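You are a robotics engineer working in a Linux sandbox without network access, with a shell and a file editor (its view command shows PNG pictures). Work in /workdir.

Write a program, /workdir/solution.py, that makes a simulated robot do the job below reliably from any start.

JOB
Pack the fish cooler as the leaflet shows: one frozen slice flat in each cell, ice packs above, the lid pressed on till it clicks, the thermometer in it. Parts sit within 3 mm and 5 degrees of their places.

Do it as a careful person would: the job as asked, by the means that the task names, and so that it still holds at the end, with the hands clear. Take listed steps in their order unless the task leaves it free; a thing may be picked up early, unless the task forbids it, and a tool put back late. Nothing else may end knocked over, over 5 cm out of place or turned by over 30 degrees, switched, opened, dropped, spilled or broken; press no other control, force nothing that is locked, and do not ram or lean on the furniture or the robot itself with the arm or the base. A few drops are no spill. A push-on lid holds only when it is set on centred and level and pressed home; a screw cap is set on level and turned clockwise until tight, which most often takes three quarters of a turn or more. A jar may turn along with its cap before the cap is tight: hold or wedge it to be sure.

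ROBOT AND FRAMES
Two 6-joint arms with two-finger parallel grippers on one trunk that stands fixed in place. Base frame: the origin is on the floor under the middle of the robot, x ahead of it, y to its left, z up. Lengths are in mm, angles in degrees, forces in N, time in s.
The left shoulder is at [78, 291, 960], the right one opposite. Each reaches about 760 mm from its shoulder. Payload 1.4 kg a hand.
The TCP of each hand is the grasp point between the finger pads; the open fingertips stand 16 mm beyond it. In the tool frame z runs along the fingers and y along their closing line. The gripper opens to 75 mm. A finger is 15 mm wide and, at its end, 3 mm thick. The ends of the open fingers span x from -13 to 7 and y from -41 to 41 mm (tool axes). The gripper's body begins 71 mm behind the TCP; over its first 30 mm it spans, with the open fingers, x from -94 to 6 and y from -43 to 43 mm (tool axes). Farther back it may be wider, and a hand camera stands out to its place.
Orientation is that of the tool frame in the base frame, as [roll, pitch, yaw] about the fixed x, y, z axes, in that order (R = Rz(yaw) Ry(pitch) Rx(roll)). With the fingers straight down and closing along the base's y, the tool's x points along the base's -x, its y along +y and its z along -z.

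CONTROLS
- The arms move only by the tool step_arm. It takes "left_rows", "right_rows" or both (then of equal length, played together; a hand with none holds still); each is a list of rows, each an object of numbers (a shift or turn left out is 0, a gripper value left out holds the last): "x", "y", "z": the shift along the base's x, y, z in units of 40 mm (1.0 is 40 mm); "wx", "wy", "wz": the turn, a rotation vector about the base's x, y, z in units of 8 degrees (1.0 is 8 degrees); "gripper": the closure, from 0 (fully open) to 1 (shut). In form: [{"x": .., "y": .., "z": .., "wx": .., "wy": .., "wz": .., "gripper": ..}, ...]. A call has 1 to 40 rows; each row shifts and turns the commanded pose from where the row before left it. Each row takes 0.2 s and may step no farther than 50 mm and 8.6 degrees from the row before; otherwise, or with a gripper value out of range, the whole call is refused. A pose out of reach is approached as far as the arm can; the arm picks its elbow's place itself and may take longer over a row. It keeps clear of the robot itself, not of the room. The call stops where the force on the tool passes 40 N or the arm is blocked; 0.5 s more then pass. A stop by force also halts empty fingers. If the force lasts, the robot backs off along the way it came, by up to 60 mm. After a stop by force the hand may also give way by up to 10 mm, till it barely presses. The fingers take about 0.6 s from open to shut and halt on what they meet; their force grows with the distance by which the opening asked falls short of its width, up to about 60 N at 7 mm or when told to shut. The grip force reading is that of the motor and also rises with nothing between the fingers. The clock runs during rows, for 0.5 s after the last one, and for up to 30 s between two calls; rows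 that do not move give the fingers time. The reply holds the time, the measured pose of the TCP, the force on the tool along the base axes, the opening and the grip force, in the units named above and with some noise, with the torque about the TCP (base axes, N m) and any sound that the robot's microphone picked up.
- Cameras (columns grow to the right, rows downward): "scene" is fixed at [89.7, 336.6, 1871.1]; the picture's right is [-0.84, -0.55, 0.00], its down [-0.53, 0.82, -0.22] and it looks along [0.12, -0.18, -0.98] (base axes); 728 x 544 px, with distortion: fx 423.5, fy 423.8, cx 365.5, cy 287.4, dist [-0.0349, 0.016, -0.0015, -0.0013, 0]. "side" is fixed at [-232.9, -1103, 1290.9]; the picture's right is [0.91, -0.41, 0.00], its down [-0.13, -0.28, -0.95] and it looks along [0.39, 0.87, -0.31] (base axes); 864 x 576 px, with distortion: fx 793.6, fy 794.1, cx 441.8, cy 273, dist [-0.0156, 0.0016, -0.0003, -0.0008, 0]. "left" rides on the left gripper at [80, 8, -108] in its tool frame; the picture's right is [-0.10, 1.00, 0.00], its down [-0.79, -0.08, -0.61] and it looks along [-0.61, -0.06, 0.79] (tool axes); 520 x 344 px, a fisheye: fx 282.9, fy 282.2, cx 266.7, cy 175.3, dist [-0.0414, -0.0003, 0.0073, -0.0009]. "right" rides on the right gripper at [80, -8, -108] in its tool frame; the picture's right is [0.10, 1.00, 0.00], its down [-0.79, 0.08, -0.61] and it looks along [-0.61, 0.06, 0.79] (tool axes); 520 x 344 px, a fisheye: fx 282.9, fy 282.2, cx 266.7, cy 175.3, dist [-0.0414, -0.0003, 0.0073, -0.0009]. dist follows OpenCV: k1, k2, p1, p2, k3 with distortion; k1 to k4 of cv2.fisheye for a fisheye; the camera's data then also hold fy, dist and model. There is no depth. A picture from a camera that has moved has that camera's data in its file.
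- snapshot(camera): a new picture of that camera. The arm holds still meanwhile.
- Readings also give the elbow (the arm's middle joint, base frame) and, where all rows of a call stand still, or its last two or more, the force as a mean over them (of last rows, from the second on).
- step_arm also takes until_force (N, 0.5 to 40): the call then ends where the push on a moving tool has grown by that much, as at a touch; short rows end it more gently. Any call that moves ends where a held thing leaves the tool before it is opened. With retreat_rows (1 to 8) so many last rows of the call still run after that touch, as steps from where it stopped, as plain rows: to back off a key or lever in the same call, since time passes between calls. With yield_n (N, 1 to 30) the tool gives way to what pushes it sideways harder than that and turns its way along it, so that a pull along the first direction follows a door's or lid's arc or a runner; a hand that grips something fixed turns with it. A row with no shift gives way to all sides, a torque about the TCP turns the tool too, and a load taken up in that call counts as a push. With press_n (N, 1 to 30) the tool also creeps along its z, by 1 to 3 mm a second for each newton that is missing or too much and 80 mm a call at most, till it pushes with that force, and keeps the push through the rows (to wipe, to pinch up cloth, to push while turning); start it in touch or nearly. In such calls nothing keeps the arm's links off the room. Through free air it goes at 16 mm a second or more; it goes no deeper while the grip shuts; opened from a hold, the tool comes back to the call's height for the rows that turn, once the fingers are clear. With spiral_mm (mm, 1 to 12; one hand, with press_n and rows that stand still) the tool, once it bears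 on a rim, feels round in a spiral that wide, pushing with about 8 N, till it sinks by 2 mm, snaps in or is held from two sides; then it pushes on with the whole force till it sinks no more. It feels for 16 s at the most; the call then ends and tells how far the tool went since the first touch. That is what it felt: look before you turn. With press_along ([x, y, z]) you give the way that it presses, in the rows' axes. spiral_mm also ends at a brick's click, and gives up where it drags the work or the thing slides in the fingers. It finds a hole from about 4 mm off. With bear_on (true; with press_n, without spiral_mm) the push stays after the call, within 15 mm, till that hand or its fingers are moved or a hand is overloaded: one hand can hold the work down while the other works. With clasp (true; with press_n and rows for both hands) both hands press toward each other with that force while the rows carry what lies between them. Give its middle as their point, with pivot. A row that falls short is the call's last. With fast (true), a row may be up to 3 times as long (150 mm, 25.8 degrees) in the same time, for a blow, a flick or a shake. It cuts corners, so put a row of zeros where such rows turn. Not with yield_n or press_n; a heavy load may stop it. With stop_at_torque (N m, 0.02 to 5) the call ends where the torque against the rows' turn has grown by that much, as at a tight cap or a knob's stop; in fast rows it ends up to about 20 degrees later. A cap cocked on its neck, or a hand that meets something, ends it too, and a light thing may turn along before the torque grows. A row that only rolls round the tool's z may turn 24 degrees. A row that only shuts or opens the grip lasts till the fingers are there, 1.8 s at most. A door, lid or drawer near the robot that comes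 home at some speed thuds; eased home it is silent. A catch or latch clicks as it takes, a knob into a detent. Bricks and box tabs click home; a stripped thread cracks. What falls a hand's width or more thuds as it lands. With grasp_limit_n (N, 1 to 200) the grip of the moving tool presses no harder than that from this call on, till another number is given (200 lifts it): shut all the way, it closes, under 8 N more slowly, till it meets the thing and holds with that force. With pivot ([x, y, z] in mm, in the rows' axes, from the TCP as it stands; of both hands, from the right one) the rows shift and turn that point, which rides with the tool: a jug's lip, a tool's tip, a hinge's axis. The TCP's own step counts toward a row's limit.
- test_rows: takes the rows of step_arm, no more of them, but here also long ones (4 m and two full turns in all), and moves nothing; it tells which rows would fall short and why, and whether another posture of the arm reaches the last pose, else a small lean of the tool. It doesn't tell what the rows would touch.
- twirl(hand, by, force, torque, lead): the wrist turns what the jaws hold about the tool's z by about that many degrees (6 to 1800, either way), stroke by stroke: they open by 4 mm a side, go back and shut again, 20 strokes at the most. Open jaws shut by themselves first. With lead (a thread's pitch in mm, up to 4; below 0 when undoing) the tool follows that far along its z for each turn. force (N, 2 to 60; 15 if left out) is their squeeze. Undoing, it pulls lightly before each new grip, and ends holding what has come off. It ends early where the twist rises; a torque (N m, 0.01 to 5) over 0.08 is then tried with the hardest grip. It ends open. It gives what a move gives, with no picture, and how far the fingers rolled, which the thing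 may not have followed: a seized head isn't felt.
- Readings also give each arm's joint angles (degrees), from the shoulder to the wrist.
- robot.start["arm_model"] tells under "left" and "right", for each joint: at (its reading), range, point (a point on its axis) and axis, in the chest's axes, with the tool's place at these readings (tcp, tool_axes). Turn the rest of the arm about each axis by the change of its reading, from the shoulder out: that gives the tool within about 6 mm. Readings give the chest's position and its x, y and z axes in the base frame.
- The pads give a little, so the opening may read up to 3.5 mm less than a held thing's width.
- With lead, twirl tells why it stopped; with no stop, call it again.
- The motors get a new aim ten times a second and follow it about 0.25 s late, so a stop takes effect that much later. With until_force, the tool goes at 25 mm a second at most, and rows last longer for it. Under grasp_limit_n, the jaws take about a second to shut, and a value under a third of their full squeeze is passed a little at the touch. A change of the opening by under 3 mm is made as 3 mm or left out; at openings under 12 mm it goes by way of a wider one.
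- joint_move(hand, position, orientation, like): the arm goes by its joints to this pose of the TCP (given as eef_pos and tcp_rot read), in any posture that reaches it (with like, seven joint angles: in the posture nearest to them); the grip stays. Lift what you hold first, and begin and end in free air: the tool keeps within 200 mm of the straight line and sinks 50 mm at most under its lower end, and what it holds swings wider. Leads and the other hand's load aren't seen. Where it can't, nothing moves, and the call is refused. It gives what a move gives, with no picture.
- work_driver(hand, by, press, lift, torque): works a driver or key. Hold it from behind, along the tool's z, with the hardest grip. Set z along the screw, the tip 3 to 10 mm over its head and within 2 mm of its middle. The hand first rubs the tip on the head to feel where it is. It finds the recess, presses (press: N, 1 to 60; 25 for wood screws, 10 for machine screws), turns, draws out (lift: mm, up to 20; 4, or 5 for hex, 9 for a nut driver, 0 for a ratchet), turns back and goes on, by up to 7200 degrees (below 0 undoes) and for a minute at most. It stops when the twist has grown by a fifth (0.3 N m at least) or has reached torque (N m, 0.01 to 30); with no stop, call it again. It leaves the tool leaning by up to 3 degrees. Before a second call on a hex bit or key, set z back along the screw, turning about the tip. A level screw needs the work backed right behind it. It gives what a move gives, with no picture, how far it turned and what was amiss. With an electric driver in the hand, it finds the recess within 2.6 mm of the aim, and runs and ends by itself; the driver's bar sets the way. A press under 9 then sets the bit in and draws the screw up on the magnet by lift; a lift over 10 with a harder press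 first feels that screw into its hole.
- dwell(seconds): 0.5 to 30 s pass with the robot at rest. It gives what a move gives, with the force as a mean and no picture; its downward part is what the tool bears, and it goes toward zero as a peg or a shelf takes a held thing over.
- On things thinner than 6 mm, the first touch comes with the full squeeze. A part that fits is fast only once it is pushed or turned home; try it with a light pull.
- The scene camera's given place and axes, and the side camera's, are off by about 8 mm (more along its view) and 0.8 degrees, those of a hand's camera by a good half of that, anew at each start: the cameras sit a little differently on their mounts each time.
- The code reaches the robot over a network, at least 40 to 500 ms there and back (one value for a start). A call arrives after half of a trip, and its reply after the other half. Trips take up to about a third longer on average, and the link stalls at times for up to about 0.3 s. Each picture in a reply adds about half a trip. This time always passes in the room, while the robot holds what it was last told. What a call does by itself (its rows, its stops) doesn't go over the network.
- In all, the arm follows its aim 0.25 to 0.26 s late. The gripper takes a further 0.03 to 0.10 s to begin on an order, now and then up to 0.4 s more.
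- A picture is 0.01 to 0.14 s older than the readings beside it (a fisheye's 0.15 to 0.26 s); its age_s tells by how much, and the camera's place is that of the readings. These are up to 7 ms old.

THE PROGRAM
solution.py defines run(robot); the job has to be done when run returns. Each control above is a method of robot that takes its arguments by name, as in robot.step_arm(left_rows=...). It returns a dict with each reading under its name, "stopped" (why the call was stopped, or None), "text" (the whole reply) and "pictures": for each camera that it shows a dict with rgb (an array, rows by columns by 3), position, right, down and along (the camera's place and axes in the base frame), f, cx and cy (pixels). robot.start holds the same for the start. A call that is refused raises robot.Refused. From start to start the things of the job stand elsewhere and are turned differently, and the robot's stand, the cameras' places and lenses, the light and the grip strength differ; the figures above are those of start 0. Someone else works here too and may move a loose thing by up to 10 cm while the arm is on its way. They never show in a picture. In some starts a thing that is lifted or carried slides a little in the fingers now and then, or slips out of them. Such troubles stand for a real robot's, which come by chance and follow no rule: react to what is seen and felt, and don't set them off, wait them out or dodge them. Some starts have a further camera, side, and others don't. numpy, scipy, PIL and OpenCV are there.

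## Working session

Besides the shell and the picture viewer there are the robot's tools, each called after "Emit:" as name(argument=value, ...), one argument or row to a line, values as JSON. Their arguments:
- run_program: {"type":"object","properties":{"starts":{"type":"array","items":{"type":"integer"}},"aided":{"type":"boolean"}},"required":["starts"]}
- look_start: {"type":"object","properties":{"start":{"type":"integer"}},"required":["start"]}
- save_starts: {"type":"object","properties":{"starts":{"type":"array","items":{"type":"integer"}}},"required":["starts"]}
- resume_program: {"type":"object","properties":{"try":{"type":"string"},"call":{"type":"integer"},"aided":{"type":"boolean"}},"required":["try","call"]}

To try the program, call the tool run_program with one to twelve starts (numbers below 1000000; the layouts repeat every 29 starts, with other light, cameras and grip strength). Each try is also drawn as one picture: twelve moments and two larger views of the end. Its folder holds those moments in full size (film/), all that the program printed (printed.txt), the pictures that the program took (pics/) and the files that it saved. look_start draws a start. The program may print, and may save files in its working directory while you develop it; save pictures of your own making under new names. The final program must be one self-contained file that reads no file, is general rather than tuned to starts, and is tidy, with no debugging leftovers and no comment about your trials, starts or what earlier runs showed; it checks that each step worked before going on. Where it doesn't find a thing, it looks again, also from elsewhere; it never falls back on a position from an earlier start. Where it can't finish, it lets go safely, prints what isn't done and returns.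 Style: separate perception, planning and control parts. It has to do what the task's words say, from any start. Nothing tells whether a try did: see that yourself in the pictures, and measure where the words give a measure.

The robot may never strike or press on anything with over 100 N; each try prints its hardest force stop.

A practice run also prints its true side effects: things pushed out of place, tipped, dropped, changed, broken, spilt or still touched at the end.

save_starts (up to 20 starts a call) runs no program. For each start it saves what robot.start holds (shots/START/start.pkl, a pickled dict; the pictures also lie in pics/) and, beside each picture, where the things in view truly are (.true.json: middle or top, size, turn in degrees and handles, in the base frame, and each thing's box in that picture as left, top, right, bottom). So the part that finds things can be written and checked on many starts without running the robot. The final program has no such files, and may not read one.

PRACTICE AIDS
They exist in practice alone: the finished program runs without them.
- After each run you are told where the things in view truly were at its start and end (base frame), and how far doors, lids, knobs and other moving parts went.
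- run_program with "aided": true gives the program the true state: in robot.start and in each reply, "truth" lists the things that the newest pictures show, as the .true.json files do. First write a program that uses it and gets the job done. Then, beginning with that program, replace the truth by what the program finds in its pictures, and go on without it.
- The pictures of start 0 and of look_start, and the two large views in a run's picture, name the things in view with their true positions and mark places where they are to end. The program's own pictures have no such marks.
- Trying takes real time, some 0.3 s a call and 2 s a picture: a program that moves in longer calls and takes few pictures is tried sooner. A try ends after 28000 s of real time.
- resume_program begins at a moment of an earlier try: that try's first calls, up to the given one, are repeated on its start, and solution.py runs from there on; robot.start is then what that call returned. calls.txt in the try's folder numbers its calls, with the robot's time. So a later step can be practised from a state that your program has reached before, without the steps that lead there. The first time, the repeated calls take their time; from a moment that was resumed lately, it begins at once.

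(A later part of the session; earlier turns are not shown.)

```bash
cd /workdir/dev; cat src/b_perc.py
```

```text
# ======================================================================================================
# Perception
# ======================================================================================================

# Weights on red, green and blue that are high inside an outline of that colour and low around it.
COLOURS = {"blue": (-1, 0, 1), "liner": (1, 0, -1), "pink": (1, -2, 1), "cyan": (-1, 1, 0),
           "yellow": (.5, .5, -1), "white": (.33, .33, .33), "dark": (-.33, -.33, -.33)}
BLEED = 0.4     # pixels by which blur and glare may swell or shrink a whole outline


@dataclass
class Outline:
    """Points on the edges of a shape. Of an upright side, the top or the foot bounds what is seen.

    A vital outline has to show for the shape to count as seen. Slack is how far the true edge may be off it.
    """
    colour: str
    top: np.ndarray
    foot: np.ndarray
    tangent: np.ndarray
    rounding: float = 0.0
    vital: bool = True
    slack: float = 0.0

    def normals(self):
        return np.cross(self.tangent, (0, 0, 1))

    def facing(self, eye):
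        return ((eye - self.top) * self.normals()).sum(1) > 0

    def seen_from(self, eye):
        """The silhouette's points, and the directions that lead out of it."""
        core = np.where(self.facing(eye)[:, None], self.foot, self.top)
        outward = unit(np.cross(self.tangent, eye - core))
        return core + self.rounding * outward, outward

    def trusted(self, eye):
        return np.ones(len(self.top), bool)


class Ridge(Outline):
    """A top face that is told from its surroundings only where its own sides do not show beside it."""

    def trusted(self, eye):
        return ~self.facing(eye)


class Seam(Outline):
    """The groove between two rounded walls; the nearer of them bounds what is seen."""

    def seen_from(self, eye):
        side = np.sign(((eye - self.top) * self.normals()).sum(1))[:, None]
        core = self.top + self.rounding * (side * self.normals() - (0, 0, 1))
        outward = unit(np.cross(self.tangent, eye - core))
        return core - side * self.rounding * outward, outward

    def trusted(self, eye):
        sight = eye - self.top
        return sight[:, 2] > -.36 * (sight * self.normals()).sum(1)


def prism(colour, places, normals, foot, top, rounding=0.0, **traits):
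    places, normals = np.array(places, float), unit(np.array(normals, float))
    ones = np.ones(len(places))
    return Outline(colour, np.c_[places, ones * (top - rounding)], np.c_[places, ones * (foot + rounding)],
                   np.c_[-normals[:, 1], normals[:, 0], ones * 0], rounding, **traits)


def box(colour, length, width, foot, top, rounding=0.0, corner=2.0, at=0.0, step=4.0, **traits):
    half = np.array([length, width]) / 2 - rounding
    places, normals = [], []
    for axis in (0, 1):
        span = max(half[1 - axis] - corner, 0.5)
        for along in np.linspace(-span, span, max(4, int(2 * span / step), min(18, int(span)))):
            for sign in (-1, 1):
                places.append(np.roll([sign * half[axis], along], axis) + (at, 0))
                normals.append(np.roll([sign, 0], axis))
    return prism(colour, places, normals, foot, top, rounding, **traits)


def seam(colour, length, width, height, rounding):
    line = box(colour, length, width, height, height, corner=8)
    return Seam(colour, line.top, line.foot, line.tangent, rounding, slack=.2)


def oval(colour, length, width, height, count, **traits):
    angles = np.linspace(0, 2 * np.pi, count, endpoint=False)
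    ring = np.c_[np.cos(angles), np.sin(angles)]
    return prism(colour, ring * (length / 2, width / 2), ring * (width, length), height, height, **traits)


def dark_flesh():
    """The two dark wedges that cross a slice."""
    corners = [np.array([(a * (y - 6) * .23, b * y), (a, -.23 * b)])
               for a in (-1, 1) for b in (-1, 1) for y in (13, 15, 17, 19, 21)]
    return prism("dark", *np.swapaxes(corners, 0, 1), 18.2, 18.2, vital=False)


def lid_outlines(height):
    """The two handles, the thermometer's hole and the edge, on a lid whose top face is at that height."""
    handles = [box("blue", 56.7, 15.6, height, height + 19, rounding=3, at=at, step=2.5) for at in (-56.8, 56.8)]
    edge = box("white", 252, 174, height - 16, height, rounding=1, corner=8, step=8, vital=False)
    return handles + [oval("dark", 6, 6, height, 12, vital=False), Ridge(**vars(edge))]


def finger_outline(opening):
    """The fingers as the hand's camera sees them, in the tool frame."""
    heights = np.array([13, 5, -5, -15, -25, -35, -45.])
    outer = np.c_[5.8 + (16 - heights) / 130, [2.8, 4.2, 5.9, 7.8, 11.9, 16, 20.1], heights]
    heights = np.array([15, 5, -5, -15, -25, -35.])
    inner = np.c_[[-.6, -14.6, -23.4, -31.1, -39.1, -47.1], 1.9 * (16 - heights) / 50, heights]
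    tip = np.array([[3.7, .5, 16], [3.7, 1.5, 16]])
    points, tangents = [], []
    for side in (1, -1):
        for chain, sense in ((outer, 1), (inner, -1), (tip, 1)):
            chain = (chain + (0, opening / 2, 0)) * (1, side, 1)
            for a, b in zip(chain, chain[1:]):
                points += [a + share * (b - a) for share in (.125, .375, .625, .875)]
                tangents += [unit(b - a) * -sense * side] * 4
    return Outline("dark", np.array(points), np.array(points), np.array(tangents))


@dataclass(eq=False)
class Kind:
    name: str
    size: tuple
    outlines: list
    count: int = 1
    rests_on: float = TRAY

    def corners(self, grow=0.0):
        x, y, z = self.size[0] / 2 + grow, self.size[1] / 2 + grow, self.size[2]
        return np.array([(a, b, c) for c in (0, z) for a, b in ((-x, -y), (x, -y), (x, y), (-x, y))])


LID_TOP, STEM = 16.7, 15.5      # height of the lid's top face; length of the thermometer's stem
ICE_PLAY = 1.0                  # how far the cooler's walls let an ice pack lie off its place, lengthwise
BASE = Kind("base", (252, 174, 62), [seam("liner", 239.8, 161, 60.9, 1.5)], rests_on=TABLE)
LONG = Kind("long divider", (226, 3, 24), [box("yellow", 225.4, 2.9, 23.5, 23.5)])
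CROSS = Kind("cross divider", (148, 3, 42), [box("yellow", 147.7, 3.1, 41.5, 41.5)], count=2)
SLICE = Kind("slice", (62, 50, 18), [oval("pink", 59.4, 48, 17.5, 48, slack=.7), dark_flesh(),
                                     oval("white", 4.9, 4.9, 18.2, 16, vital=False)], count=6)
ICE = Kind("ice pack", (148, 56, 20), [box("cyan", 146.2, 55.5, .9, 19.9, rounding=3.9)], count=3)
LID = Kind("lid", (252, 174, 36), lid_outlines(LID_TOP))
CLOSED = Kind("closed cooler", (252, 174, 94), lid_outlines(58 + LID_TOP), rests_on=TABLE)
THERMOMETER = Kind("thermometer", (36, 36, 28), [oval("white", 31.7, 31.7, 27.8, 32, slack=.5),
                                                 oval("dark", 3.5, 3.5, 27.7, 24, vital=False)], rests_on=747.0)
KINDS = (BASE, LID, LONG, CROSS, ICE, SLICE, THERMOMETER)
DIVIDERS = (LONG, CROSS)


def from_afar(kind):
    """A kind as it shows from any side. From nearby and end on, a divider is better known by its bright top."""
    return replace(kind, outlines=[box("yellow", *kind.size[:2], 0, kind.size[2])]) if kind in DIVIDERS else kind


class View:
    """A picture with its lens and the pose that it was taken from."""

    def __init__(self, picture, pose=None):
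        self.rgb = picture["rgb"].astype(np.float32)
        self.focal = np.array([picture["f"], picture.get("fy", picture["f"])])
        self.centre = np.array([picture["cx"], picture["cy"]])
        self.dist = np.r_[picture.get("dist", []), np.zeros(5)]
        self.fisheye = picture.get("model") == "fisheye"
        self.pose = stated_pose(picture) if pose is None else pose
        self.clear = np.zeros(self.rgb.shape[:2], np.uint8)
        self.clear[3:-3, 3:-3] = 1
        self._channels = {}

    def project(self, points):
        """Pixels for points in the camera's own frame."""
        k = self.dist
        if self.fisheye:
            radius = np.hypot(points[..., 0], points[..., 1]) + 1e-9
            angle = np.minimum(np.arctan2(radius, points[..., 2]), 1.5)
            a2 = angle * angle
            bent = angle * (1 + a2 * (k[0] + a2 * (k[1] + a2 * (k[2] + a2 * k[3]))))
            return points[..., :2] * (bent / radius)[..., None] * self.focal + self.centre
        depth = np.maximum(points[..., 2], 1.0)
        x, y = np.clip(points[..., 0] / depth, -2, 2), np.clip(points[..., 1] / depth, -2, 2)
        r2 = x * x + y * y
        gain = 1 + r2 * (k[0] + r2 * (k[1] + r2 * k[4]))
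        return np.stack([x * gain + 2 * k[2] * x * y + k[3] * (r2 + 2 * x * x),
                         y * gain + k[2] * (r2 + 2 * y * y) + 2 * k[3] * x * y], -1) * self.focal + self.centre

    def pixels(self, points):
        return self.project(apply(inverse(self.pose), points))

    def cover(self, corners, margin=3):
        """Rules out what lies behind the convex body with these corners, given in the camera's frame."""
        corners = np.asarray(corners, float)
        shares = np.linspace(0, 1, 5)[:, None, None, None]
        cloud = (corners[None, :, None] * shares + corners[None, None] * (1 - shares)).reshape(-1, 3)
        hull = cv2.convexHull(np.round(self.project(cloud)).astype(np.int32))
        cv2.fillConvexPoly(self.clear, hull, 0)
        cv2.polylines(self.clear, [hull], True, 0, 2 * margin + 1)

    def cover_hand(self, mount, opening):
        finger = np.array([(6, 0, 16), (6, 3, 16), (-3, 0, 16), (7, 8, -15), (7.5, 24, -52), (-24, 0, -5),
                           (-60, 0, -50), (7.5, 0, -60), (0, 24, -70)]) + (0, opening / 2, 0)
        body = [(x, y, z) for x in (-94, 8) for y in (-55, 55) for z in (-62, -100)]
        for corners in (finger, finger * (1, -1, 1), body):
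            self.cover(apply(inverse(mount), corners), 2)

    def cover_trunk(self):
        x, z = PLATFORM_EDGE
        if self.pose[2, 3] > z:
            corners = np.array([(x, -425, z), (x, 425, z), (-150, 425, z), (-150, -425, z)])
            rim = np.vstack([np.linspace(a, b, 120) for a, b in zip(corners, np.roll(corners, -1, 0))])
            cv2.fillPoly(self.clear, [np.round(self.pixels(rim)).astype(np.int32)], 0)

    def share_shown(self, points):
        """The share of some points that neither the hand nor the trunk hides."""
        (x, z), eye = PLATFORM_EDGE, self.pose[:3, 3]
        over_edge = (eye[0] >= x) | ((points[:, 0] - eye[0]) * (eye[2] - z) > (x - eye[0]) * (eye[2] - points[:, 2]))
        return float(np.mean(over_edge & self.is_clear(self.pixels(points))))

    def confined(self, points):
        """This view, with only what shows through the opening that these points go round."""
        view = copy.copy(self)
        hull = cv2.convexHull(np.round(self.pixels(points)).astype(np.int32))
        view.clear = self.clear * cv2.fillConvexPoly(np.zeros_like(self.clear), hull, 1)
        return view

    def sample(self, image, pixels, order=1):
        return map_coordinates(image, [pixels[..., 1], pixels[..., 0]], order=order, cval=0)

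    def is_clear(self, pixels):
        return self.sample(self.clear, pixels, 0) > 0

    def channel(self, colour):
        if colour not in self._channels:
            self._channels[colour] = self.rgb @ np.array(COLOURS[colour], np.float32)
        return self._channels[colour]

    def likeness(self, colour):
        """How much each pixel looks like that colour, whatever the light on it."""
        logs = np.log(self.rgb + 8)
        red, blue = logs[..., 0] - logs[..., 1], logs[..., 2] - logs[..., 1]
        if colour == "white":
            return logs.min(2) / 0.8
        if colour == "pink":
            return np.clip((red + .7 * blue - .05) / .1, 0, 1) * np.clip((blue + .2) / .1, 0, 1)
        if colour == "yellow":
            return np.clip((-blue - red - .1) / .3, 0, 1)
        if colour == "cyan":
            return np.clip((-red - .7 * blue - .08) / .15, 0, 1) * np.clip((.4 - blue) / .15, 0, 1)
        if colour == "liner":
            return -np.clip((blue - red) / .3, 0, 2)
        return np.clip((blue - red - .2) / .4, 0, 1) * np.clip((blue + .6 * red + .06) / .12, 0, 1)


def stated_pose(picture):
    axes = np.array([picture["right"], picture["down"], picture["along"]]).T
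    return frame(Rotation.from_matrix(axes).as_matrix(), picture["position"])


def detect(view, kind, area, cell, floor, most=8):
    """Likely level poses of a kind of part on that floor, best first, by matching its outline in plan."""
    outlines = [outline for outline in kind.outlines if outline.vital]
    places = np.vstack([outline.top[:, :2] + outline.rounding * outline.normals()[:, :2] for outline in outlines])
    normals = np.vstack([outline.normals() for outline in outlines])
    chosen = np.random.default_rng(0).permutation(len(places))[:64]
    places, bearings = places[chosen], np.degrees(np.arctan2(normals[chosen, 1], normals[chosen, 0]))
    pad = int(np.linalg.norm(places, axis=1).max() / cell) + 2
    x, y = np.meshgrid(np.arange(area[0] - pad * cell, area[1] + pad * cell, cell),
                       np.arange(area[2] - pad * cell, area[3] + pad * cell, cell), indexing="ij")
    likeness = view.likeness(outlines[0].colour)
    planes = []
    for height in (outlines[0].top[0, 2], outlines[0].foot[0, 2]):
        pixels = view.pixels(np.stack([x, y, np.full_like(x, floor + height)], -1))
        plan = cv2.GaussianBlur(view.sample(likeness, pixels).astype(np.float32), (0, 0), 0.9)
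        slope = np.stack(np.gradient(plan), -1)
        clear = cv2.erode(view.is_clear(pixels).astype(np.uint8), np.ones((3, 3))) > 0
        planes.append((unit(slope), np.clip(np.linalg.norm(slope, axis=-1) / .07 - .25, 0, 1), clear))
    responses = []
    for bearing in np.radians(np.arange(0, 360, 10)):
        normal = np.array([math.cos(bearing), math.sin(bearing)], np.float32)
        edges = []
        for direction, strength, clear in planes:
            agreement = np.clip(direction @ -normal, 0, 1) ** 2
            edge = strength * agreement * agreement * agreement
            edges.append(np.where(clear, np.maximum(edge, .7 * cv2.dilate(edge, np.ones((3, 3)))), np.float32(.35)))
        facing = (view.pose[0, 3] - x) * normal[0] + (view.pose[1, 3] - y) * normal[1] > 0
        responses.append(np.where(facing, edges[1], edges[0]))
    rows, columns = x.shape[0] - 2 * pad, x.shape[1] - 2 * pad
    best, best_yaw = np.zeros((rows, columns), np.float32), np.zeros((rows, columns))
    for yaw in np.arange(0, 180, 2 if kind.size[0] > 100 else 10):
        offsets = np.round(places @ turn("z", yaw)[:2, :2].T / cell).astype(int) + pad
        score = np.zeros((rows, columns), np.float32)
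        for (i, j), bearing in zip(offsets, np.round((bearings + yaw) / 10).astype(int) % 36):
            score += responses[bearing][i:i + rows, j:j + columns]
        best_yaw[score > best] = yaw
        best = np.maximum(best, score)
    best /= len(places)
    found = []
    while len(found) < most and best.max() > 0.5:
        i, j = np.unravel_index(best.argmax(), best.shape)
        found.append((float(best[i, j]), level(x[i + pad, j + pad], y[i + pad, j + pad], floor, best_yaw[i, j])))
        footprint = (apply(found[-1][1], kind.corners(15)[:4])[:, :2] - (area[0], area[2])) / cell
        cv2.fillConvexPoly(best, np.round(footprint[:, ::-1]).astype(np.int32), 0)
    return found


def trace(view, outline, pose, radius):
    """Looks across an outline, posed in the camera's frame, for the picture's edges.

    Returns the outline's points, the edge pixels, their normals, which points are in view and which found one.
    """
    points, outward = outline.seen_from(inverse(pose)[:3, 3])
    pixels = view.project(apply(pose, points))
    along = unit(view.project(apply(pose, points + outline.tangent * .2)) - pixels)
    across = np.c_[-along[:, 1], along[:, 0]]
    across *= np.sign(((view.project(apply(pose, points + outward * .2)) - pixels) * across).sum(1))[:, None]
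    steps = np.arange(-math.ceil(radius) - 1.5, math.ceil(radius) + 1.6, 0.5)
    line = pixels[:, None] + steps[None, :, None] * across[:, None]
    profile = sum(view.sample(view.channel(outline.colour), line + side * along[:, None]) for side in (-1, 0, 1)) / 3
    light = view.sample(view.channel("white"), line)
    clear = view.is_clear(line)
    fall = (profile[:, :-4] - profile[:, 4:]) * (clear[:, :-4] & clear[:, 4:])
    contrast = fall / (np.maximum(light[:, :-4], light[:, 4:]) + 30)
    steps = steps[2:-2]
    peak = (fall[:, 1:-1] >= fall[:, :-2]) & (fall[:, 1:-1] > fall[:, 2:]) & (contrast[:, 1:-1] > 0.05)
    merit = peak * fall[:, 1:-1] * np.exp(-.5 * (steps[1:-1] / radius) ** 2)
    rows, at = np.arange(len(points)), merit.argmax(1) + 1
    before, here, after = fall[rows, at - 1], fall[rows, at], fall[rows, at + 1]
    offset = steps[at] + .25 * (before - after) / np.minimum(before - 2 * here + after, -1e-6)
    middle = len(steps) // 2 + 2
    in_view = clear[:, middle - 3] & clear[:, middle + 3] & outline.trusted(inverse(pose)[:3, 3])
    return points, pixels + offset[:, None] * across, across, in_view, in_view & (merit.max(1) > 0)


@dataclass
class Fit:
    values: np.ndarray
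    covariance: np.ndarray
    surprise: float
    matched: np.ndarray
    in_view: np.ndarray
    total: np.ndarray
    score: np.ndarray

    def holds(self, index=0, least_seen=0.3, least_matched=0.65):
        """Whether enough of that shape is in view, and most of what is in view lies on edges."""
        return (self.in_view[index] >= least_seen * self.total[index]
                and self.matched[index] >= least_matched * self.in_view[index])


def fit(view, shapes, poses_for, mean, covariance, radius, start=None):
    """Fits values with a Gaussian prior so that the shapes, posed by poses_for(values), lie on the edges."""
    nudge, count = 1e-3, len(mean)
    values = np.array(mean if start is None else start, float)
    prior = np.linalg.inv(covariance)
    origins = [inverse(pose) for pose in poses_for(values)]
    rates = np.zeros((len(shapes), 6, count))
    for j in range(count):
        for i, pose in enumerate(poses_for(values + nudge * np.eye(count)[j])):
            change = origins[i] @ pose
            rates[i, :, j] = np.r_[change[:3, 3], change[2, 1], change[0, 2], change[1, 0]] / nudge
    stages = 2 + int(2 * math.log2(radius / 1.5))
    for reach in list(np.geomspace(radius, 2, stages)) + [2]:
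        traces = [[trace(view, outline, pose, reach) for outline in shape]
                  for shape, pose in zip(shapes, poses_for(values))]
        for scale in (reach / 1.5, reach / 2.5, reach / 4):
            information, pull = prior.copy(), prior @ (mean - values)
            tally = np.zeros((len(shapes), 4))
            for i, pose in enumerate(poses_for(values)):
                for outline, (points, edges, across, in_view, found) in zip(shapes[i], traces[i]):
                    seen = apply(pose, points)
                    pixels = view.project(seen)
                    miss = ((edges - pixels) * across).sum(1)
                    slope = ((view.project(seen[None] + .01 * pose[:3, :3].T[:, None]) - pixels) * across).sum(2).T / .01
                    jacobian = np.c_[slope, np.cross(points, slope)] @ rates[i]
                    per_mm = np.linalg.norm(slope, axis=1)
                    width = np.hypot(scale, outline.slack * per_mm)
                    weight = found / (1 + (miss / width) ** 2) ** 2 / (1.4 * width) ** 2
                    share = weight / (weight.sum() + BLEED ** -2)
                    information += jacobian.T @ (weight[:, None] * (jacobian - share @ jacobian))
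                    pull += (jacobian - share @ jacobian).T @ (weight * miss)
                    matched = (found & (abs(miss - share @ miss) < .6 + (.4 + outline.slack) * per_mm)).sum()
                    tally[i] += np.r_[np.array([matched, in_view.sum(), len(points)]) * outline.vital, matched]
            values = values + np.linalg.solve(information, pull)
    surprise = math.sqrt((values - mean) @ prior @ (values - mean))
    return Fit(values, np.linalg.inv(information), surprise, *tally.T)


def fit_part(view, kind, guess, spread, radius, axes=np.eye(4)):
    """The pose of one part near a guess, and the fit. The spread is along and about axes set in the part."""
    near = inverse(view.pose) @ guess @ axes
    result = fit(view, [kind.outlines], lambda values: [near @ twist(values) @ inverse(axes)], np.zeros(6),
                 np.diag(np.square(spread)), radius)
    pose = guess @ axes @ twist(result.values) @ inverse(axes)
    return along_needle(view, pose) if kind is THERMOMETER and view.fisheye else pose, result


def ends_offset(view, kind, pose):
    """How far along its length a divider has to go for its ends to lie where the yellow ends."""
    length, _, height = kind.size
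    slides, eye = np.arange(-24, 24.1, .25), (inverse(pose) @ view.pose)[0, 3]
    yellow, response = np.maximum(view.channel("yellow"), 0), 0
    for sign in (-1, 1):
        for z in (height - .5, .5) if sign * eye > length / 2 + 8 else (height - .5,):
            inner, outer = (view.pixels(apply(pose, np.outer(slides + sign * (length / 2 + beyond), (1, 0, 0))
                                              + (0, 0, z))) for beyond in (-1.4, .8))
            fall = view.sample(yellow, inner) - view.sample(yellow, outer)
            response = response + fall * view.is_clear(inner) * view.is_clear(outer) * np.exp(-(slides / 30) ** 2)
    return slides[response.argmax()] if response.max() > 20 else 0


def refit(view, kind, guess, spread, radius, **demands):
    """The pose of a part near a guess, or None where the picture does not bear it out."""
    pose, result = fit_part(view, kind, guess, spread, radius)
    slide = ends_offset(view, kind, pose) if kind in DIVIDERS else 0
    if abs(slide) > .5:
        pose, result = fit_part(view, kind, pose @ shift(slide), spread, radius)
    return pose if result.holds(**demands) and result.surprise < 7 else None


def along_needle(view, pose):
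    """The thermometer's pose, turned so that its x runs along the needle."""
    angles = np.radians(np.arange(360))
    rays = np.c_[np.cos(angles), np.sin(angles), angles * 0][:, None] * np.linspace(4, 9.5, 12)[:, None] + (0, 0, 27.8)
    light = view.sample(view.channel("white"), view.pixels(apply(pose, rays))).mean(1)
    return pose @ turn("z", np.argmin(sum(np.roll(light, step) for step in range(-4, 5))))


def search(view, kind, near, span, floor, least_seen=0.3):
    """The poses, nearest first, at which a hand's camera shows such a part on that floor around a place."""
    x, y = near[:2, 3]
    poses = []
    for _, pose in detect(view, kind, (x - span, x + span, y - span, y + span), 2, floor, kind.count + 2):
        spread = (4, 4, 2, .4, .4, 25 if kind is SLICE else .1 if kind is THERMOMETER else 3)
        poses.append(refit(view, kind, aligned(pose, near), spread, 7, least_seen=least_seen))
    return sorted((pose for pose in poses if pose is not None), key=lambda pose: apart(pose, near))


def aligned(pose, like):
    """Of the two poses that a half turn makes alike, the one nearer to another."""
    return pose if pose[:3, 0] @ like[:3, 0] >= 0 else pose @ turn("z", 180)


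def overlap(kind, pose, other_kind, other_pose, grow=0.0):
    """Whether the footprints of two parts meet."""
    shapes = [apply(p, k.corners(g)[:4])[:, :2].astype(np.float32)
              for k, p, g in ((kind, pose, grow), (other_kind, other_pose, 0))]
    return cv2.intersectConvexConvex(*shapes)[0] > 0


@dataclass(eq=False)
class Part:
    kind: Kind
    pose: np.ndarray

    def marks(self):
        """Points on what the part is known by."""
        return apply(self.pose, np.vstack([outline.top for outline in self.kind.outlines if outline.vital]))

    def meets(self, other):
        return overlap(self.kind, self.pose, other.kind, other.pose, 8 if self.kind in DIVIDERS else -8)


def survey(views, known=(), kinds=KINDS):
    """The parts that the fixed camera's pictures show lying about, apart from those already known."""
    parts = list(known)
    for kind in kinds:
        candidates, shape = [], from_afar(kind)
        for view in views:
            for score, pose in detect(view, shape, WORK_AREA, 3, kind.rests_on, kind.count + 3):
                pose, result = fit_part(view, shape, pose, (3, 3, 3, .2, .2, 20 if kind is SLICE else 2), 3)
                if score > (.85 if kind in (LID, CLOSED, THERMOMETER) else .6) and result.holds(least_matched=.4):
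                    merit = score + .5 * result.matched[0] / result.total[0]
                    candidates.append((merit, Part(kind, levelled(pose, kind.rests_on))))
        for _, part in sorted(candidates, key=lambda candidate: -candidate[0]):
            if sum(other.kind is kind for other in parts) < kind.count and not any(map(part.meets, parts)):
                parts.append(part)
    return parts[len(known):]


def same_spot(kind, pose, other):
    """Whether two sightings must be of the same part, as two of them could not lie so."""
    return abs(pose[2, 3] - other[2, 3]) < .6 * kind.size[2] and Part(kind, pose).meets(Part(kind, other))


def locate(view, part, others, least_seen):
    """A part's pose where it was or, if it has been moved, nearby; None where it does not show."""
    kind = part.kind
    turned = 15 if kind is SLICE else .1 if kind is THERMOMETER else 2
    pose = refit(view, kind, part.pose, (4, 4, 1.5, .35, .35, turned), 8, least_seen=least_seen)
    if pose is not None:
        return pose
    return next((pose for pose in search(view, kind, part.pose, 130, part.pose[2, 3], least_seen)
                 if not any(same_spot(kind, pose, other.pose) for other in others)), None)


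def sharpen(view, part):
    """Refines a pose that was just seen, from nearer by, where less of the part may show."""
    turned = 4 if part.kind is SLICE else .1 if part.kind is THERMOMETER else .8
    radius = 22 if part.kind is BASE else 7
    pose = refit(view, part.kind, part.pose, (2.5, 2.5, 1.5, .3, .3, turned), radius, least_seen=.15)
    if pose is not None:
        part.pose = pose
    return pose is not None


def scour(view, kind, near, others):
    """The poses of such parts around a place, on the table or on other things."""
    floors = (kind.rests_on,) + ((752,) if kind in DIVIDERS else (760, 776, 792, 806))
    poses = [pose for floor in floors for pose in search(view, from_afar(kind), near, 150, floor, .5)]
    return [pose for pose in poses if pose[2, 3] < kind.rests_on + 5
            or any(overlap(kind, pose, other.kind, other.pose) for other in others)]


def held_pose(view, kind, tool, guess):
    """The pose of a part in the fingers, also if it has slid down or tipped there; None where it does not show."""
    def fit_from(slide, spread, radius):
        return fit_part(view, kind, guess @ grip @ slide @ inverse(grip), spread, radius, grip)

    def in_picture(pose):
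        return view.pixels(apply(pose, kind.corners()))

    loose = 2 if kind is SLICE else .1 if kind is THERMOMETER else .6
    grip = levelled(inverse(guess) @ tool @ shift(z=12))
    spread = (.3, .4, .3, .5, .1, loose) if kind in DIVIDERS else (1.2, .4, 2.2, .5, 2, loose)
    pose, result = fit_from(shift(), spread, 6)
    if kind not in DIVIDERS and not result.holds(least_matched=.85, least_seen=0):
        slides = [shift(z=z) @ turn("y", pitch) for z in (-1, -6) for pitch in (-16, -9, -3, 3, 9, 16)]
        attempts = [fit_from(slide, (2.5, 1, 3, 1, 5, 3 * loose), 10) for slide in slides + [shift(-8), shift(8)]]
        slid, better = max(attempts, key=lambda attempt: attempt[1].score[0] - attempt[1].surprise
                           - .5 * abs((inverse(guess) @ attempt[0])[0, 3]))
        if better.score[0] > 1.15 * result.score[0] + 3 and abs(in_picture(slid) - in_picture(pose)).max() > 4:
            pose, result = slid, better
    shows = result.score[0] > 40 or result.holds(least_seen=.15, least_matched=.45)
    return pose if shows and result.surprise < 7 else None


def seat_offset(view, kind, base, seat, guess):
    """A part's pose in the frame of its seat in the cooler; None where it does not show there."""
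    if base.kind is BASE:
        view = view.confined(apply(base.pose, [(x, y, 62) for x in (-114, 114) for y in (-75, 75)]))
    turned = 6 if kind is SLICE else .1 if kind is THERMOMETER else 1.5
    seat = base.pose @ seat
    seated = replace(kind, outlines=[Ridge(**vars(kind.outlines[0]))]) if kind is ICE else kind
    pose = refit(view, seated, seat @ levelled(guess, 0), (2.5, 2.5, .4, .3, .3, turned), 9, least_seen=.3)
    if pose is None:
        found = [pose for rise in (0, 12) for pose in search(view, kind, seat, 24, seat[2, 3] + rise)]
        pose = refit(view, kind, found[0] if found else seat @ guess, (3, 3, 6, 5, 5, turned), 12, least_seen=.3)
    if pose is None:
        return None
    offset = inverse(seat) @ pose
    if kind is ICE and lies_flat(offset):
        offset[0, 3] = np.clip(offset[0, 3], -ICE_PLAY, ICE_PLAY)
    return offset


def lies_flat(offset):
    return offset[2, 3] < 3.5 and lean_of(offset) < 4


def misfit(kind, offset):
    """How far a part is off its seat, as a share of the 3 mm and 5 degrees that are allowed."""
    turned = 0 if kind is THERMOMETER else abs(yaw_of(offset))
    return max(norm(offset[:2, 3]) / 3, turned / 5) if lies_flat(offset) else math.inf
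```

View /workdir/start0/pics/000_side.png

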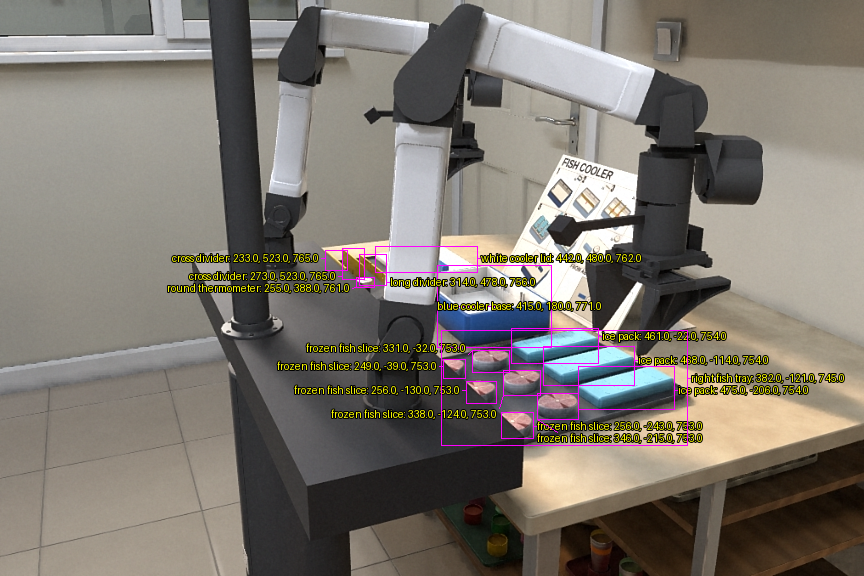

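```bash
cd /workdir/dev; cat src/c_kin.py; cat ed.py build.sh; ls /workdir/runs | tail -20
```

```text
# ======================================================================================================
# Planning
# ======================================================================================================

SIDES = {"left": 1, "right": -1}
DOWN = turn("y", 180)
UPPER_ARM, FOREARM, WRIST, HAND, TCP_OFFSET = 264.0, 252.2, 73.8, 166.6, 44.0
# Azimuth, shoulder, elbow bend, wrist pitch, wrist lean and roll, a little inside their stops.
JOINT_RANGE = np.array([(-140, 140), (-80, 110), (14, 156), (-70, 98), (-80, 80), (-113, 113)])


def forward(hand, q):
    return (shift(60, 300 * SIDES[hand], 960) @ turn("z", q[0]) @ shift(20) @ turn("y", q[1]) @ shift(z=UPPER_ARM)
            @ turn("y", q[2]) @ shift(z=FOREARM) @ turn("y", q[3]) @ shift(z=WRIST)
            @ turn("x", q[4]) @ turn("z", q[5]) @ shift(TCP_OFFSET, 0, HAND))


def joints_for(hand, tool):
    """Joint angles for a tool pose; beyond the arm's reach the elbow comes out straight."""
    x, y, z = tool[:3, 3] - TCP_OFFSET * tool[:3, 0] - HAND * tool[:3, 2] - (60, 300 * SIDES[hand], 960)
    azimuth = math.atan2(y, x)
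    axes = turn("z", -math.degrees(azimuth)) @ tool
    pitch = math.atan2(axes[0, 2], axes[2, 2]) % (2 * math.pi)
    out, up = math.hypot(x, y) - 20 - WRIST * math.sin(pitch), z - WRIST * math.cos(pitch)
    bend = math.acos(max(-1, min(1, (out ** 2 + up ** 2 - UPPER_ARM ** 2 - FOREARM ** 2) / (2 * UPPER_ARM * FOREARM))))
    shoulder = math.atan2(out, up) - math.atan2(FOREARM * math.sin(bend), UPPER_ARM + FOREARM * math.cos(bend))
    return np.degrees([azimuth, shoulder, bend, pitch - shoulder - bend,
                       -math.asin(max(-1, min(1, axes[1, 2]))), math.atan2(axes[1, 0], axes[1, 1])])


def weight_torques(q):
    """Torques (N m) that the arm's own weight puts on shoulder, elbow and wrist."""
    upper, fore, wrist = np.sin(np.radians(np.cumsum(q[1:4])))
    at_wrist = wrist * (1.1 * WRIST + .7 * .3 * HAND)
    at_elbow = at_wrist + fore * FOREARM * 2.0
    return np.array([at_elbow + upper * UPPER_ARM * 3.15, at_elbow, at_wrist]) * 9.8e-3


class ArmModel:
    """Where a hand and its camera truly are, given the readings.

    Its values: six joint offsets, three joints' sag per N m, the camera's seat, and the hand's shift at a
    place in the middle of the arm's range.
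    """
    SPREAD = np.array([1.5, 2.5, 2.5, 3, 2, 3.5, .08, .08, .15, 4, 4, 4, .45, .45, .45, 14, 14, 4])

    def __init__(self, hand, stated_mount):
        self.hand = hand
        self.stated_mount = stated_mount
        self._middle = shift(420, 300 * SIDES[hand], 800) @ DOWN
        self.values = np.r_[np.zeros(6), .14, .15, .3, np.zeros(9)]
        self.offset = self._offset(self.values)
        self.setbacks = Counter()

    def mount(self, values=None):
        return self.stated_mount @ twist((self.values if values is None else values)[9:15])

    @staticmethod
    def _deflection(q, values):
        return values[:6] + np.r_[0, values[6:9] * weight_torques(q), 0, 0]

    def _deflected(self, reading, values):
        q = joints_for(self.hand, reading)
        return forward(self.hand, q + self._deflection(q, values))

    def _offset(self, values):
        return values[15:18] + self._middle[:3, 3] - self._deflected(self._middle, values)[:3, 3]

    def adopt(self, values):
        self.values, self.offset = values, self._offset(values)

    def true_pose(self, reading, values=None):
        if values is None:
            return shift(*self.offset) @ self._deflected(reading, self.values)
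        return shift(*self._offset(values)) @ self._deflected(reading, values)

    def _joints(self, tool):
        true = joints_for(self.hand, shift(*-self.offset) @ tool)
        first = true - self._deflection(true, self.values)
        return true, true - self._deflection(first, self.values)

    def reading_for(self, tool):
        return forward(self.hand, self._joints(tool)[1])

    def room(self, tool):
        """Degrees left to the nearest joint stop at this pose, and mm left to the trunk."""
        true, read = self._joints(tool)
        leeway = min((read - JOINT_RANGE[:, 0]).min(), (JOINT_RANGE[:, 1] - read).min(), true[2] - JOINT_RANGE[2, 0])
        return leeway, trunk_clearance(forward(self.hand, read)) if leeway > 0 else 0.0


# Balls (middle and radius, in the tool frame) that hold the camera, the gripper's body and the fingers.
HAND_BALLS = np.array([(80, 0, -112, 30), (-60, 0, -80, 70)] + [
    (x, side * y, z, radius) for side in (-1, 1)
    for x, y, z, radius in ((0, 40, 16, 17), (0, 50, -55, 18), (-20, 30, -40, 38), (-30, 60, -125, 34))], float)


def trunk_clearance(tool):
    """How far the hand keeps off the shoulders and off the platform that they stand on."""
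    x, y, z = apply(tool, HAND_BALLS[:, :3]).T
    platform = np.linalg.norm(np.maximum([x - 165, abs(y) - 425, z - 850], 0), axis=0)
    return float(np.min(np.minimum(platform, np.hypot(x - 60, abs(y) - 300) - 72) - HAND_BALLS[:, 3]))


def nearest_allowed(hand, tool):
    """The pose, pushed off the trunk and brought within the joints' range."""
    for _ in range(6):
        tool = shift(max(0.0, 4 - trunk_clearance(tool))) @ tool
    return forward(hand, np.clip(joints_for(hand, tool), *JOINT_RANGE.T))


class Calibration:
    """Refines an arm's model, and the places of some landmarks, picture by picture."""
    JITTER = np.array([.5, .5, .5, .15, .15, .15])

    def __init__(self, model, landmarks):
        self.model, self.landmarks = model, landmarks
        self.size = len(model.values)
        self.values = np.r_[model.values, np.zeros(3 * len(landmarks))]
        spreads = [(2.5, 2.5, 12 if part.kind is SLICE else 2) for part in landmarks]
        self.covariance = np.diag(np.r_[model.SPREAD, np.ravel(spreads)] ** 2)
        self.pictures = 0

    def landmark(self, index, values=None):
        x, y, yaw = (self.values if values is None else values)[self.size + 3 * index:][:3]
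        return self.landmarks[index].pose @ level(x, y, 0, yaw)

    def _fit(self, view, shapes, poses_for, radius, tries, shifts=()):
        mean, covariance = np.r_[self.values, np.zeros(6)], block_diag(self.covariance, np.diag(self.JITTER ** 2))
        starts = [mean] + list(np.random.default_rng(0).multivariate_normal(mean, covariance, tries - 1))
        starts += [mean + np.r_[np.zeros(15), by, np.zeros(len(mean) - 17)] for by in shifts]
        fits = [fit(view, shapes, poses_for, mean, covariance, radius, start) for start in starts]
        return max(fits, key=lambda result: result.matched.sum())

    def _likely_shifts(self, view, target):
        """Shifts of the hand that would put one of the parts that the picture shows on the target."""
        x, y = target.pose[:2, 3]
        found = detect(view, target.kind, (x - 75, x + 75, y - 75, y + 75), 3, target.pose[2, 3], 3)
        return [(x, y) - pose[:2, 3] for _, pose in found]

    def _keep(self, result):
        self.values, self.covariance = result.values[:-6], result.covariance[:-6, :-6]
        self.model.adopt(self.values[:self.size])

    def add_fingers(self, picture, opening):
        def poses_for(values):
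            return [inverse(self.model.mount(values)) @ twist(values[-6:])]
        result = self._fit(View(picture), [[finger_outline(opening)]], poses_for, 12, 4)
        if result.holds(least_matched=.5) and result.surprise < 6:
            self._keep(result)

    def add(self, picture, opening, target):
        """Takes in a picture that the hand took of one of the landmarks; tells whether it could be used."""
        self.add_fingers(picture, opening)
        reading = stated_pose(picture) @ inverse(self.model.stated_mount)

        def camera(values):
            return self.model.true_pose(reading, values) @ twist(values[-6:]) @ self.model.mount(values)

        view = View(picture, camera(np.r_[self.values, np.zeros(6)]))
        view.cover_hand(self.model.mount(), opening)
        chosen = [i for i, part in enumerate(self.landmarks)
                  if view.is_clear(view.pixels(apply(self.landmark(i), part.kind.outlines[0].top))).mean() > .3]
        shifts = self._likely_shifts(view, target) if self.pictures == 0 else ()
        for final in (False, True):
            if not chosen:
                return False

            def poses_for(values):
                seen_from = inverse(camera(values))
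                return [seen_from @ self.landmark(i, values) for i in chosen]

            shapes = [self.landmarks[i].kind.outlines for i in chosen]
            result = self._fit(view, shapes, poses_for, 14, (16, 6, 6, 3)[min(self.pictures, 3)], shifts)
            sound = [i for n, i in enumerate(chosen) if result.holds(n, .25)]
            if final or sound == chosen:
                break
            chosen = sound
        if sound != chosen or result.matched.sum() < 70 or result.surprise > 9:
            return False
        self._keep(result)
        self.pictures += 1
        return True


def calibration_tour(hand, landmarks):
    """Landmarks to look at, each with a turn of the tool, such that every joint's deviation shows."""
    shoulder = shift(60, 300 * SIDES[hand])
    base, lid, ice, slices = (sorted((part for part in landmarks if part.kind is kind),
                                     key=lambda part: apart(part.pose, shoulder)) for kind in (BASE, LID, ICE, SLICE))
    if hand == "left":
        tour = [(base, 0, 12), (base, 10, 32), (base, -60, 5), (base, 40, 0), (slices, 30, 15), (slices, 0, 30),
                (lid, -20, 15), (lid, 70, 0), (base, 95, 5), (base, 0, 5)]
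    else:
        tour = [(ice[1:], 0, 15), (ice, 0, 32), (ice, 60, 5), (slices[1:], -60, 5), (slices[2:], 0, 0),
                (slices[::-1], -30, 20), (base, -40, 25), (base, 0, 30)]
    for targets, roll, tilt in tour:
        for target in targets[:1]:
            x, y = target.pose[:2, 3] - shoulder[:2, 3]
            yield target, tool_at(*target.pose[:2, 3], 860, math.degrees(math.atan2(y, x)) + roll, tilt)


class Ed:
    def __init__(s,p): s.p=p; s.s=open(p).read()
    def rep(s,a,b,n=1):
        assert s.s.count(a)==n,(s.s.count(a),a); s.s=s.s.replace(a,b); return s
    def between(s,a,b,new):
        i=s.s.index(a); j=s.s.index(b,i) if b else len(s.s); s.s=s.s[:i]+new+s.s[j:]; return s
    def __enter__(s): return s
    def __exit__(s,t,*a):
        if t is None: open(s.p,'w').write(s.s)
A,B,C,D,E='src/a_head.py','src/b_perc.py','src/c_kin.py','src/d_plan.py','src/e_ctrl.py'
#!/bin/bash
cd /workdir/dev; cat src/*.py > main.py
017_start0
017_start1
017_start28
017_start5
018_start0
018_start1
018_start16
018_start24
019_start13
019_start18
019_start2
019_start21
019_start26
019_start3
019_start6
019_start9
020_start26
021_start26
022_start26
023_start26
```

```bash
cd /workdir/runs; for d in 018_* 019_start{3,18,26}; do echo == $d; grep -E "SEAT ice|SLIDE ice|SETBACK" $d/log.txt | cut -c1-150; done
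```

```text
== 018_start0
[346/651s] SETBACK the right hand was stopped (stopped in row 9 (right hand): the held thing left the tool; the commanded pose is now the measured one
[656/1183s]   SEAT ice pack [0. 0.] [-0.4 -0.8  0.1  0.  -0.   0. ] truth [-2. -1.  0.  0.]
[714/1274s]   SEAT ice pack [76.7  0. ] [-0.3  0.2 -0.1  0.  -0.   0.4] truth [-0.7 -0.3  0.   1. ]
[766/1359s]   SEAT ice pack [-76.7   0. ] [-2.1 -0.9  0.  -0.   0.   0.6] truth [-1.3 -1.7  0.   1. ]
[768/1362s]   SEAT ice pack [-76.7   0. ] [-1.  -1.3  0.  -0.   0.1  0.7] truth [-1.3 -1.7  0.   1. ]
== 018_start1
[648/879s]   SEAT ice pack [-76.7   0. ] [-0.5 -2.7 -0.  -0.   0.1  0.1] truth [-1.4 -2.2  0.  -0. ]
[650/880s]   SEAT ice pack [-76.7   0. ] [-0.7 -2.8 -0.  -0.   0.1  0. ] truth [-1.4 -2.2  0.  -0. ]
[650/880s] SLIDE ice pack 0
[675/918s]   SEAT ice pack [-76.7   0. ] [-1.  -0.9 -0.  -0.1  0.   0.4] truth [-1.7 -0.2  0.  -0. ]
[720/972s]   SEAT ice pack [0. 0.] [-0.7 -1.4  0.  -0.   0.   0.3] truth [-1.8 -1.3  0.  -0. ]
[764/1027s]   SEAT ice pack [76.7  0. ] [-0.9 -2.   0.1 -0.   0.1  0.8] truth [-0.2 -1.1  0.  -0. ]
[766/1029s]   SEAT ice pack [76.7  0. ] [-0.9 -2.2  0.1 -0.   0.1  0.9] truth [-0.2 -1.1  0.  -0. ]
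[766/1029s] SLIDE ice pack 2
[797/1073s]   SEAT ice pack [76.7  0. ] [-1.7 -1.8  0.  -0.   0.   0.9] truth [-1.2 -1.2  0.  -0. ]
[799/1075s]   SEAT ice pack [76.7  0. ] [-1.7 -2.   0.  -0.   0.   0.9] truth [-1.2 -1.2  0.  -0. ]
[799/1075s] SLIDE ice pack 2
[829/1118s]   SEAT ice pack [76.7  0. ] [-2.1 -1.4  0.  -0.   0.   1. ] truth [-1.2 -1.2  0.  -0. ]
[831/1120s]   SEAT ice pack [76.7  0. ] [-2.  -1.7  0.   0.   0.   1. ] truth [-1.2 -1.2  0.  -0. ]
[831/1120s] SLIDE ice pack 2
[861/1163s]   SEAT ice pack [76.7  0. ] [-2.4 -1.1  0.   0.   0.   1. ] truth [-1.2 -1.2  0.  -0. ]
[863/1165s]   SEAT ice pack [76.7  0. ] [-2.1 -1.3 -0.  -0.   0.   1. ] truth [-1.2 -1.2  0.  -0. ]
[863/1165s] SLIDE ice pack 2
[893/1208s]   SEAT ice pack [76.7  0. ] [-2.4 -0.6  0.  -0.1  0.   0.9] truth [-1.3 -0.2  0.  -0. ]
[895/1209s]   SEAT ice pack [76.7  0. ] [-2.1 -0.8 -0.  -0.   0.   1. ] truth [-1.3 -0.2  0.  -0. ]
== 018_start16
[194/298s] SETBACK the slice is not under the hand
[197/302s] SETBACK the slice does not lie as expected
[314/455s] SETBACK the left hand was stopped (stopped in row 5 (left hand): the held thing left the tool; the commanded pose is now the measured one)
[628/875s]   SEAT ice pack [-76.7   0. ] [-0.3 -0.5 -0.  -0.   0.  -0.5] truth [-0.8 -1.   0.  -1. ]
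[674/928s]   SEAT ice pack [0. 0.] [-1.6  0.3 -0.   0.  -0.  -0.3] truth [-2.   0.2  0.   0. ]
[754/1030s]   SEAT ice pack [76.7  0. ] [-1.2  0.1 -0.   0.  -0.  -0.2] truth [-2.3  0.4  0.   0. ]
== 018_start24
[785/1179s]   SEAT ice pack [0. 0.] [ 1.1  1.2  0.  -0.   0.  -0.5] truth [0.9 1.1 0.  0. ]
[844/1256s]   SEAT ice pack [76.7  0. ] [-0.1  1.1  0.1 -0.   0.  -0.5] truth [ 0.6  1.5  0.  -1. ]
[927/1371s]   SEAT ice pack [-76.7   0. ] [ 0.9  1.8  0.  -0.   0.  -0.1] truth [1.2 1.7 0.  0. ]
[929/1373s]   SEAT ice pack [-76.7   0. ] [ 0.6  1.3  0.   0.  -0.  -0.2] truth [1.2 1.7 0.  0. ]
[935/1384s] SETBACK the lid is not under the hand
[937/1387s] SETBACK the lid does not lie as expected
== 019_start3
[167/300s] SETBACK the cross divider does not lie as expected
[673/994s]   SEAT ice pack [-76.7   0. ] [-0.7  0.2  0.   0.   0.   0.2] truth [-2.  -0.5  0.   0. ]
[756/1111s]   SEAT ice pack [0. 0.] [-0.5  0.3  0.   0.  -0.1 -0.1] truth [-2.  -0.2  0.   0. ]
[843/1232s]   SEAT ice pack [76.7  0. ] [-0.7  0.4 -0.   0.  -0.  -0.2] truth [-2.   0.1  0.   0. ]
[938/1353s] SETBACK the thermometer does not go down into its place
== 019_start18
[793/1051s] SETBACK the left hand does not get to its place
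[836/1100s]   SEAT ice pack [-76.7   0. ] [ 0.4 -0.7 -0.1 -0.  -0.  -0.4] truth [ 1.3 -0.7  0.  -1. ]
[916/1202s]   SEAT ice pack [0. 0.] [ 0.1 -0.5 -0.   0.   0.   0. ] truth [-1. -1.  0. -0.]
[1003/1312s]   SEAT ice pack [76.7  0. ] [-0.5 -0.9  0.  -0.  -0.  -0.1] truth [-1.3 -0.3  0.  -0. ]
[1071/1390s] SETBACK the lid does not click
== 019_start26
[134/288s] SETBACK the cross divider does not lie as expected
[184/370s] SETBACK the cross divider is not where it was
[806/1377s]   SEAT ice pack [-76.7   0. ] [-0.3  0.3 -0.  -0.   0.  -0.1] truth [-0.  -0.6  0.  -1. ]
[840/1426s] SETBACK the ice pack catches on the rim
[874/1470s]   SEAT ice pack [0. 0.] [-1.  -0.7 -0.   0.   0.  -0.2] truth [-1.1 -0.9  0.  -1. ]
[954/1592s]   SEAT ice pack [76.7  0. ] [ 0.7 -0.6 -0.1  0.  -0.   0.6] truth [-0.  -0.4  0.  -0. ]
```

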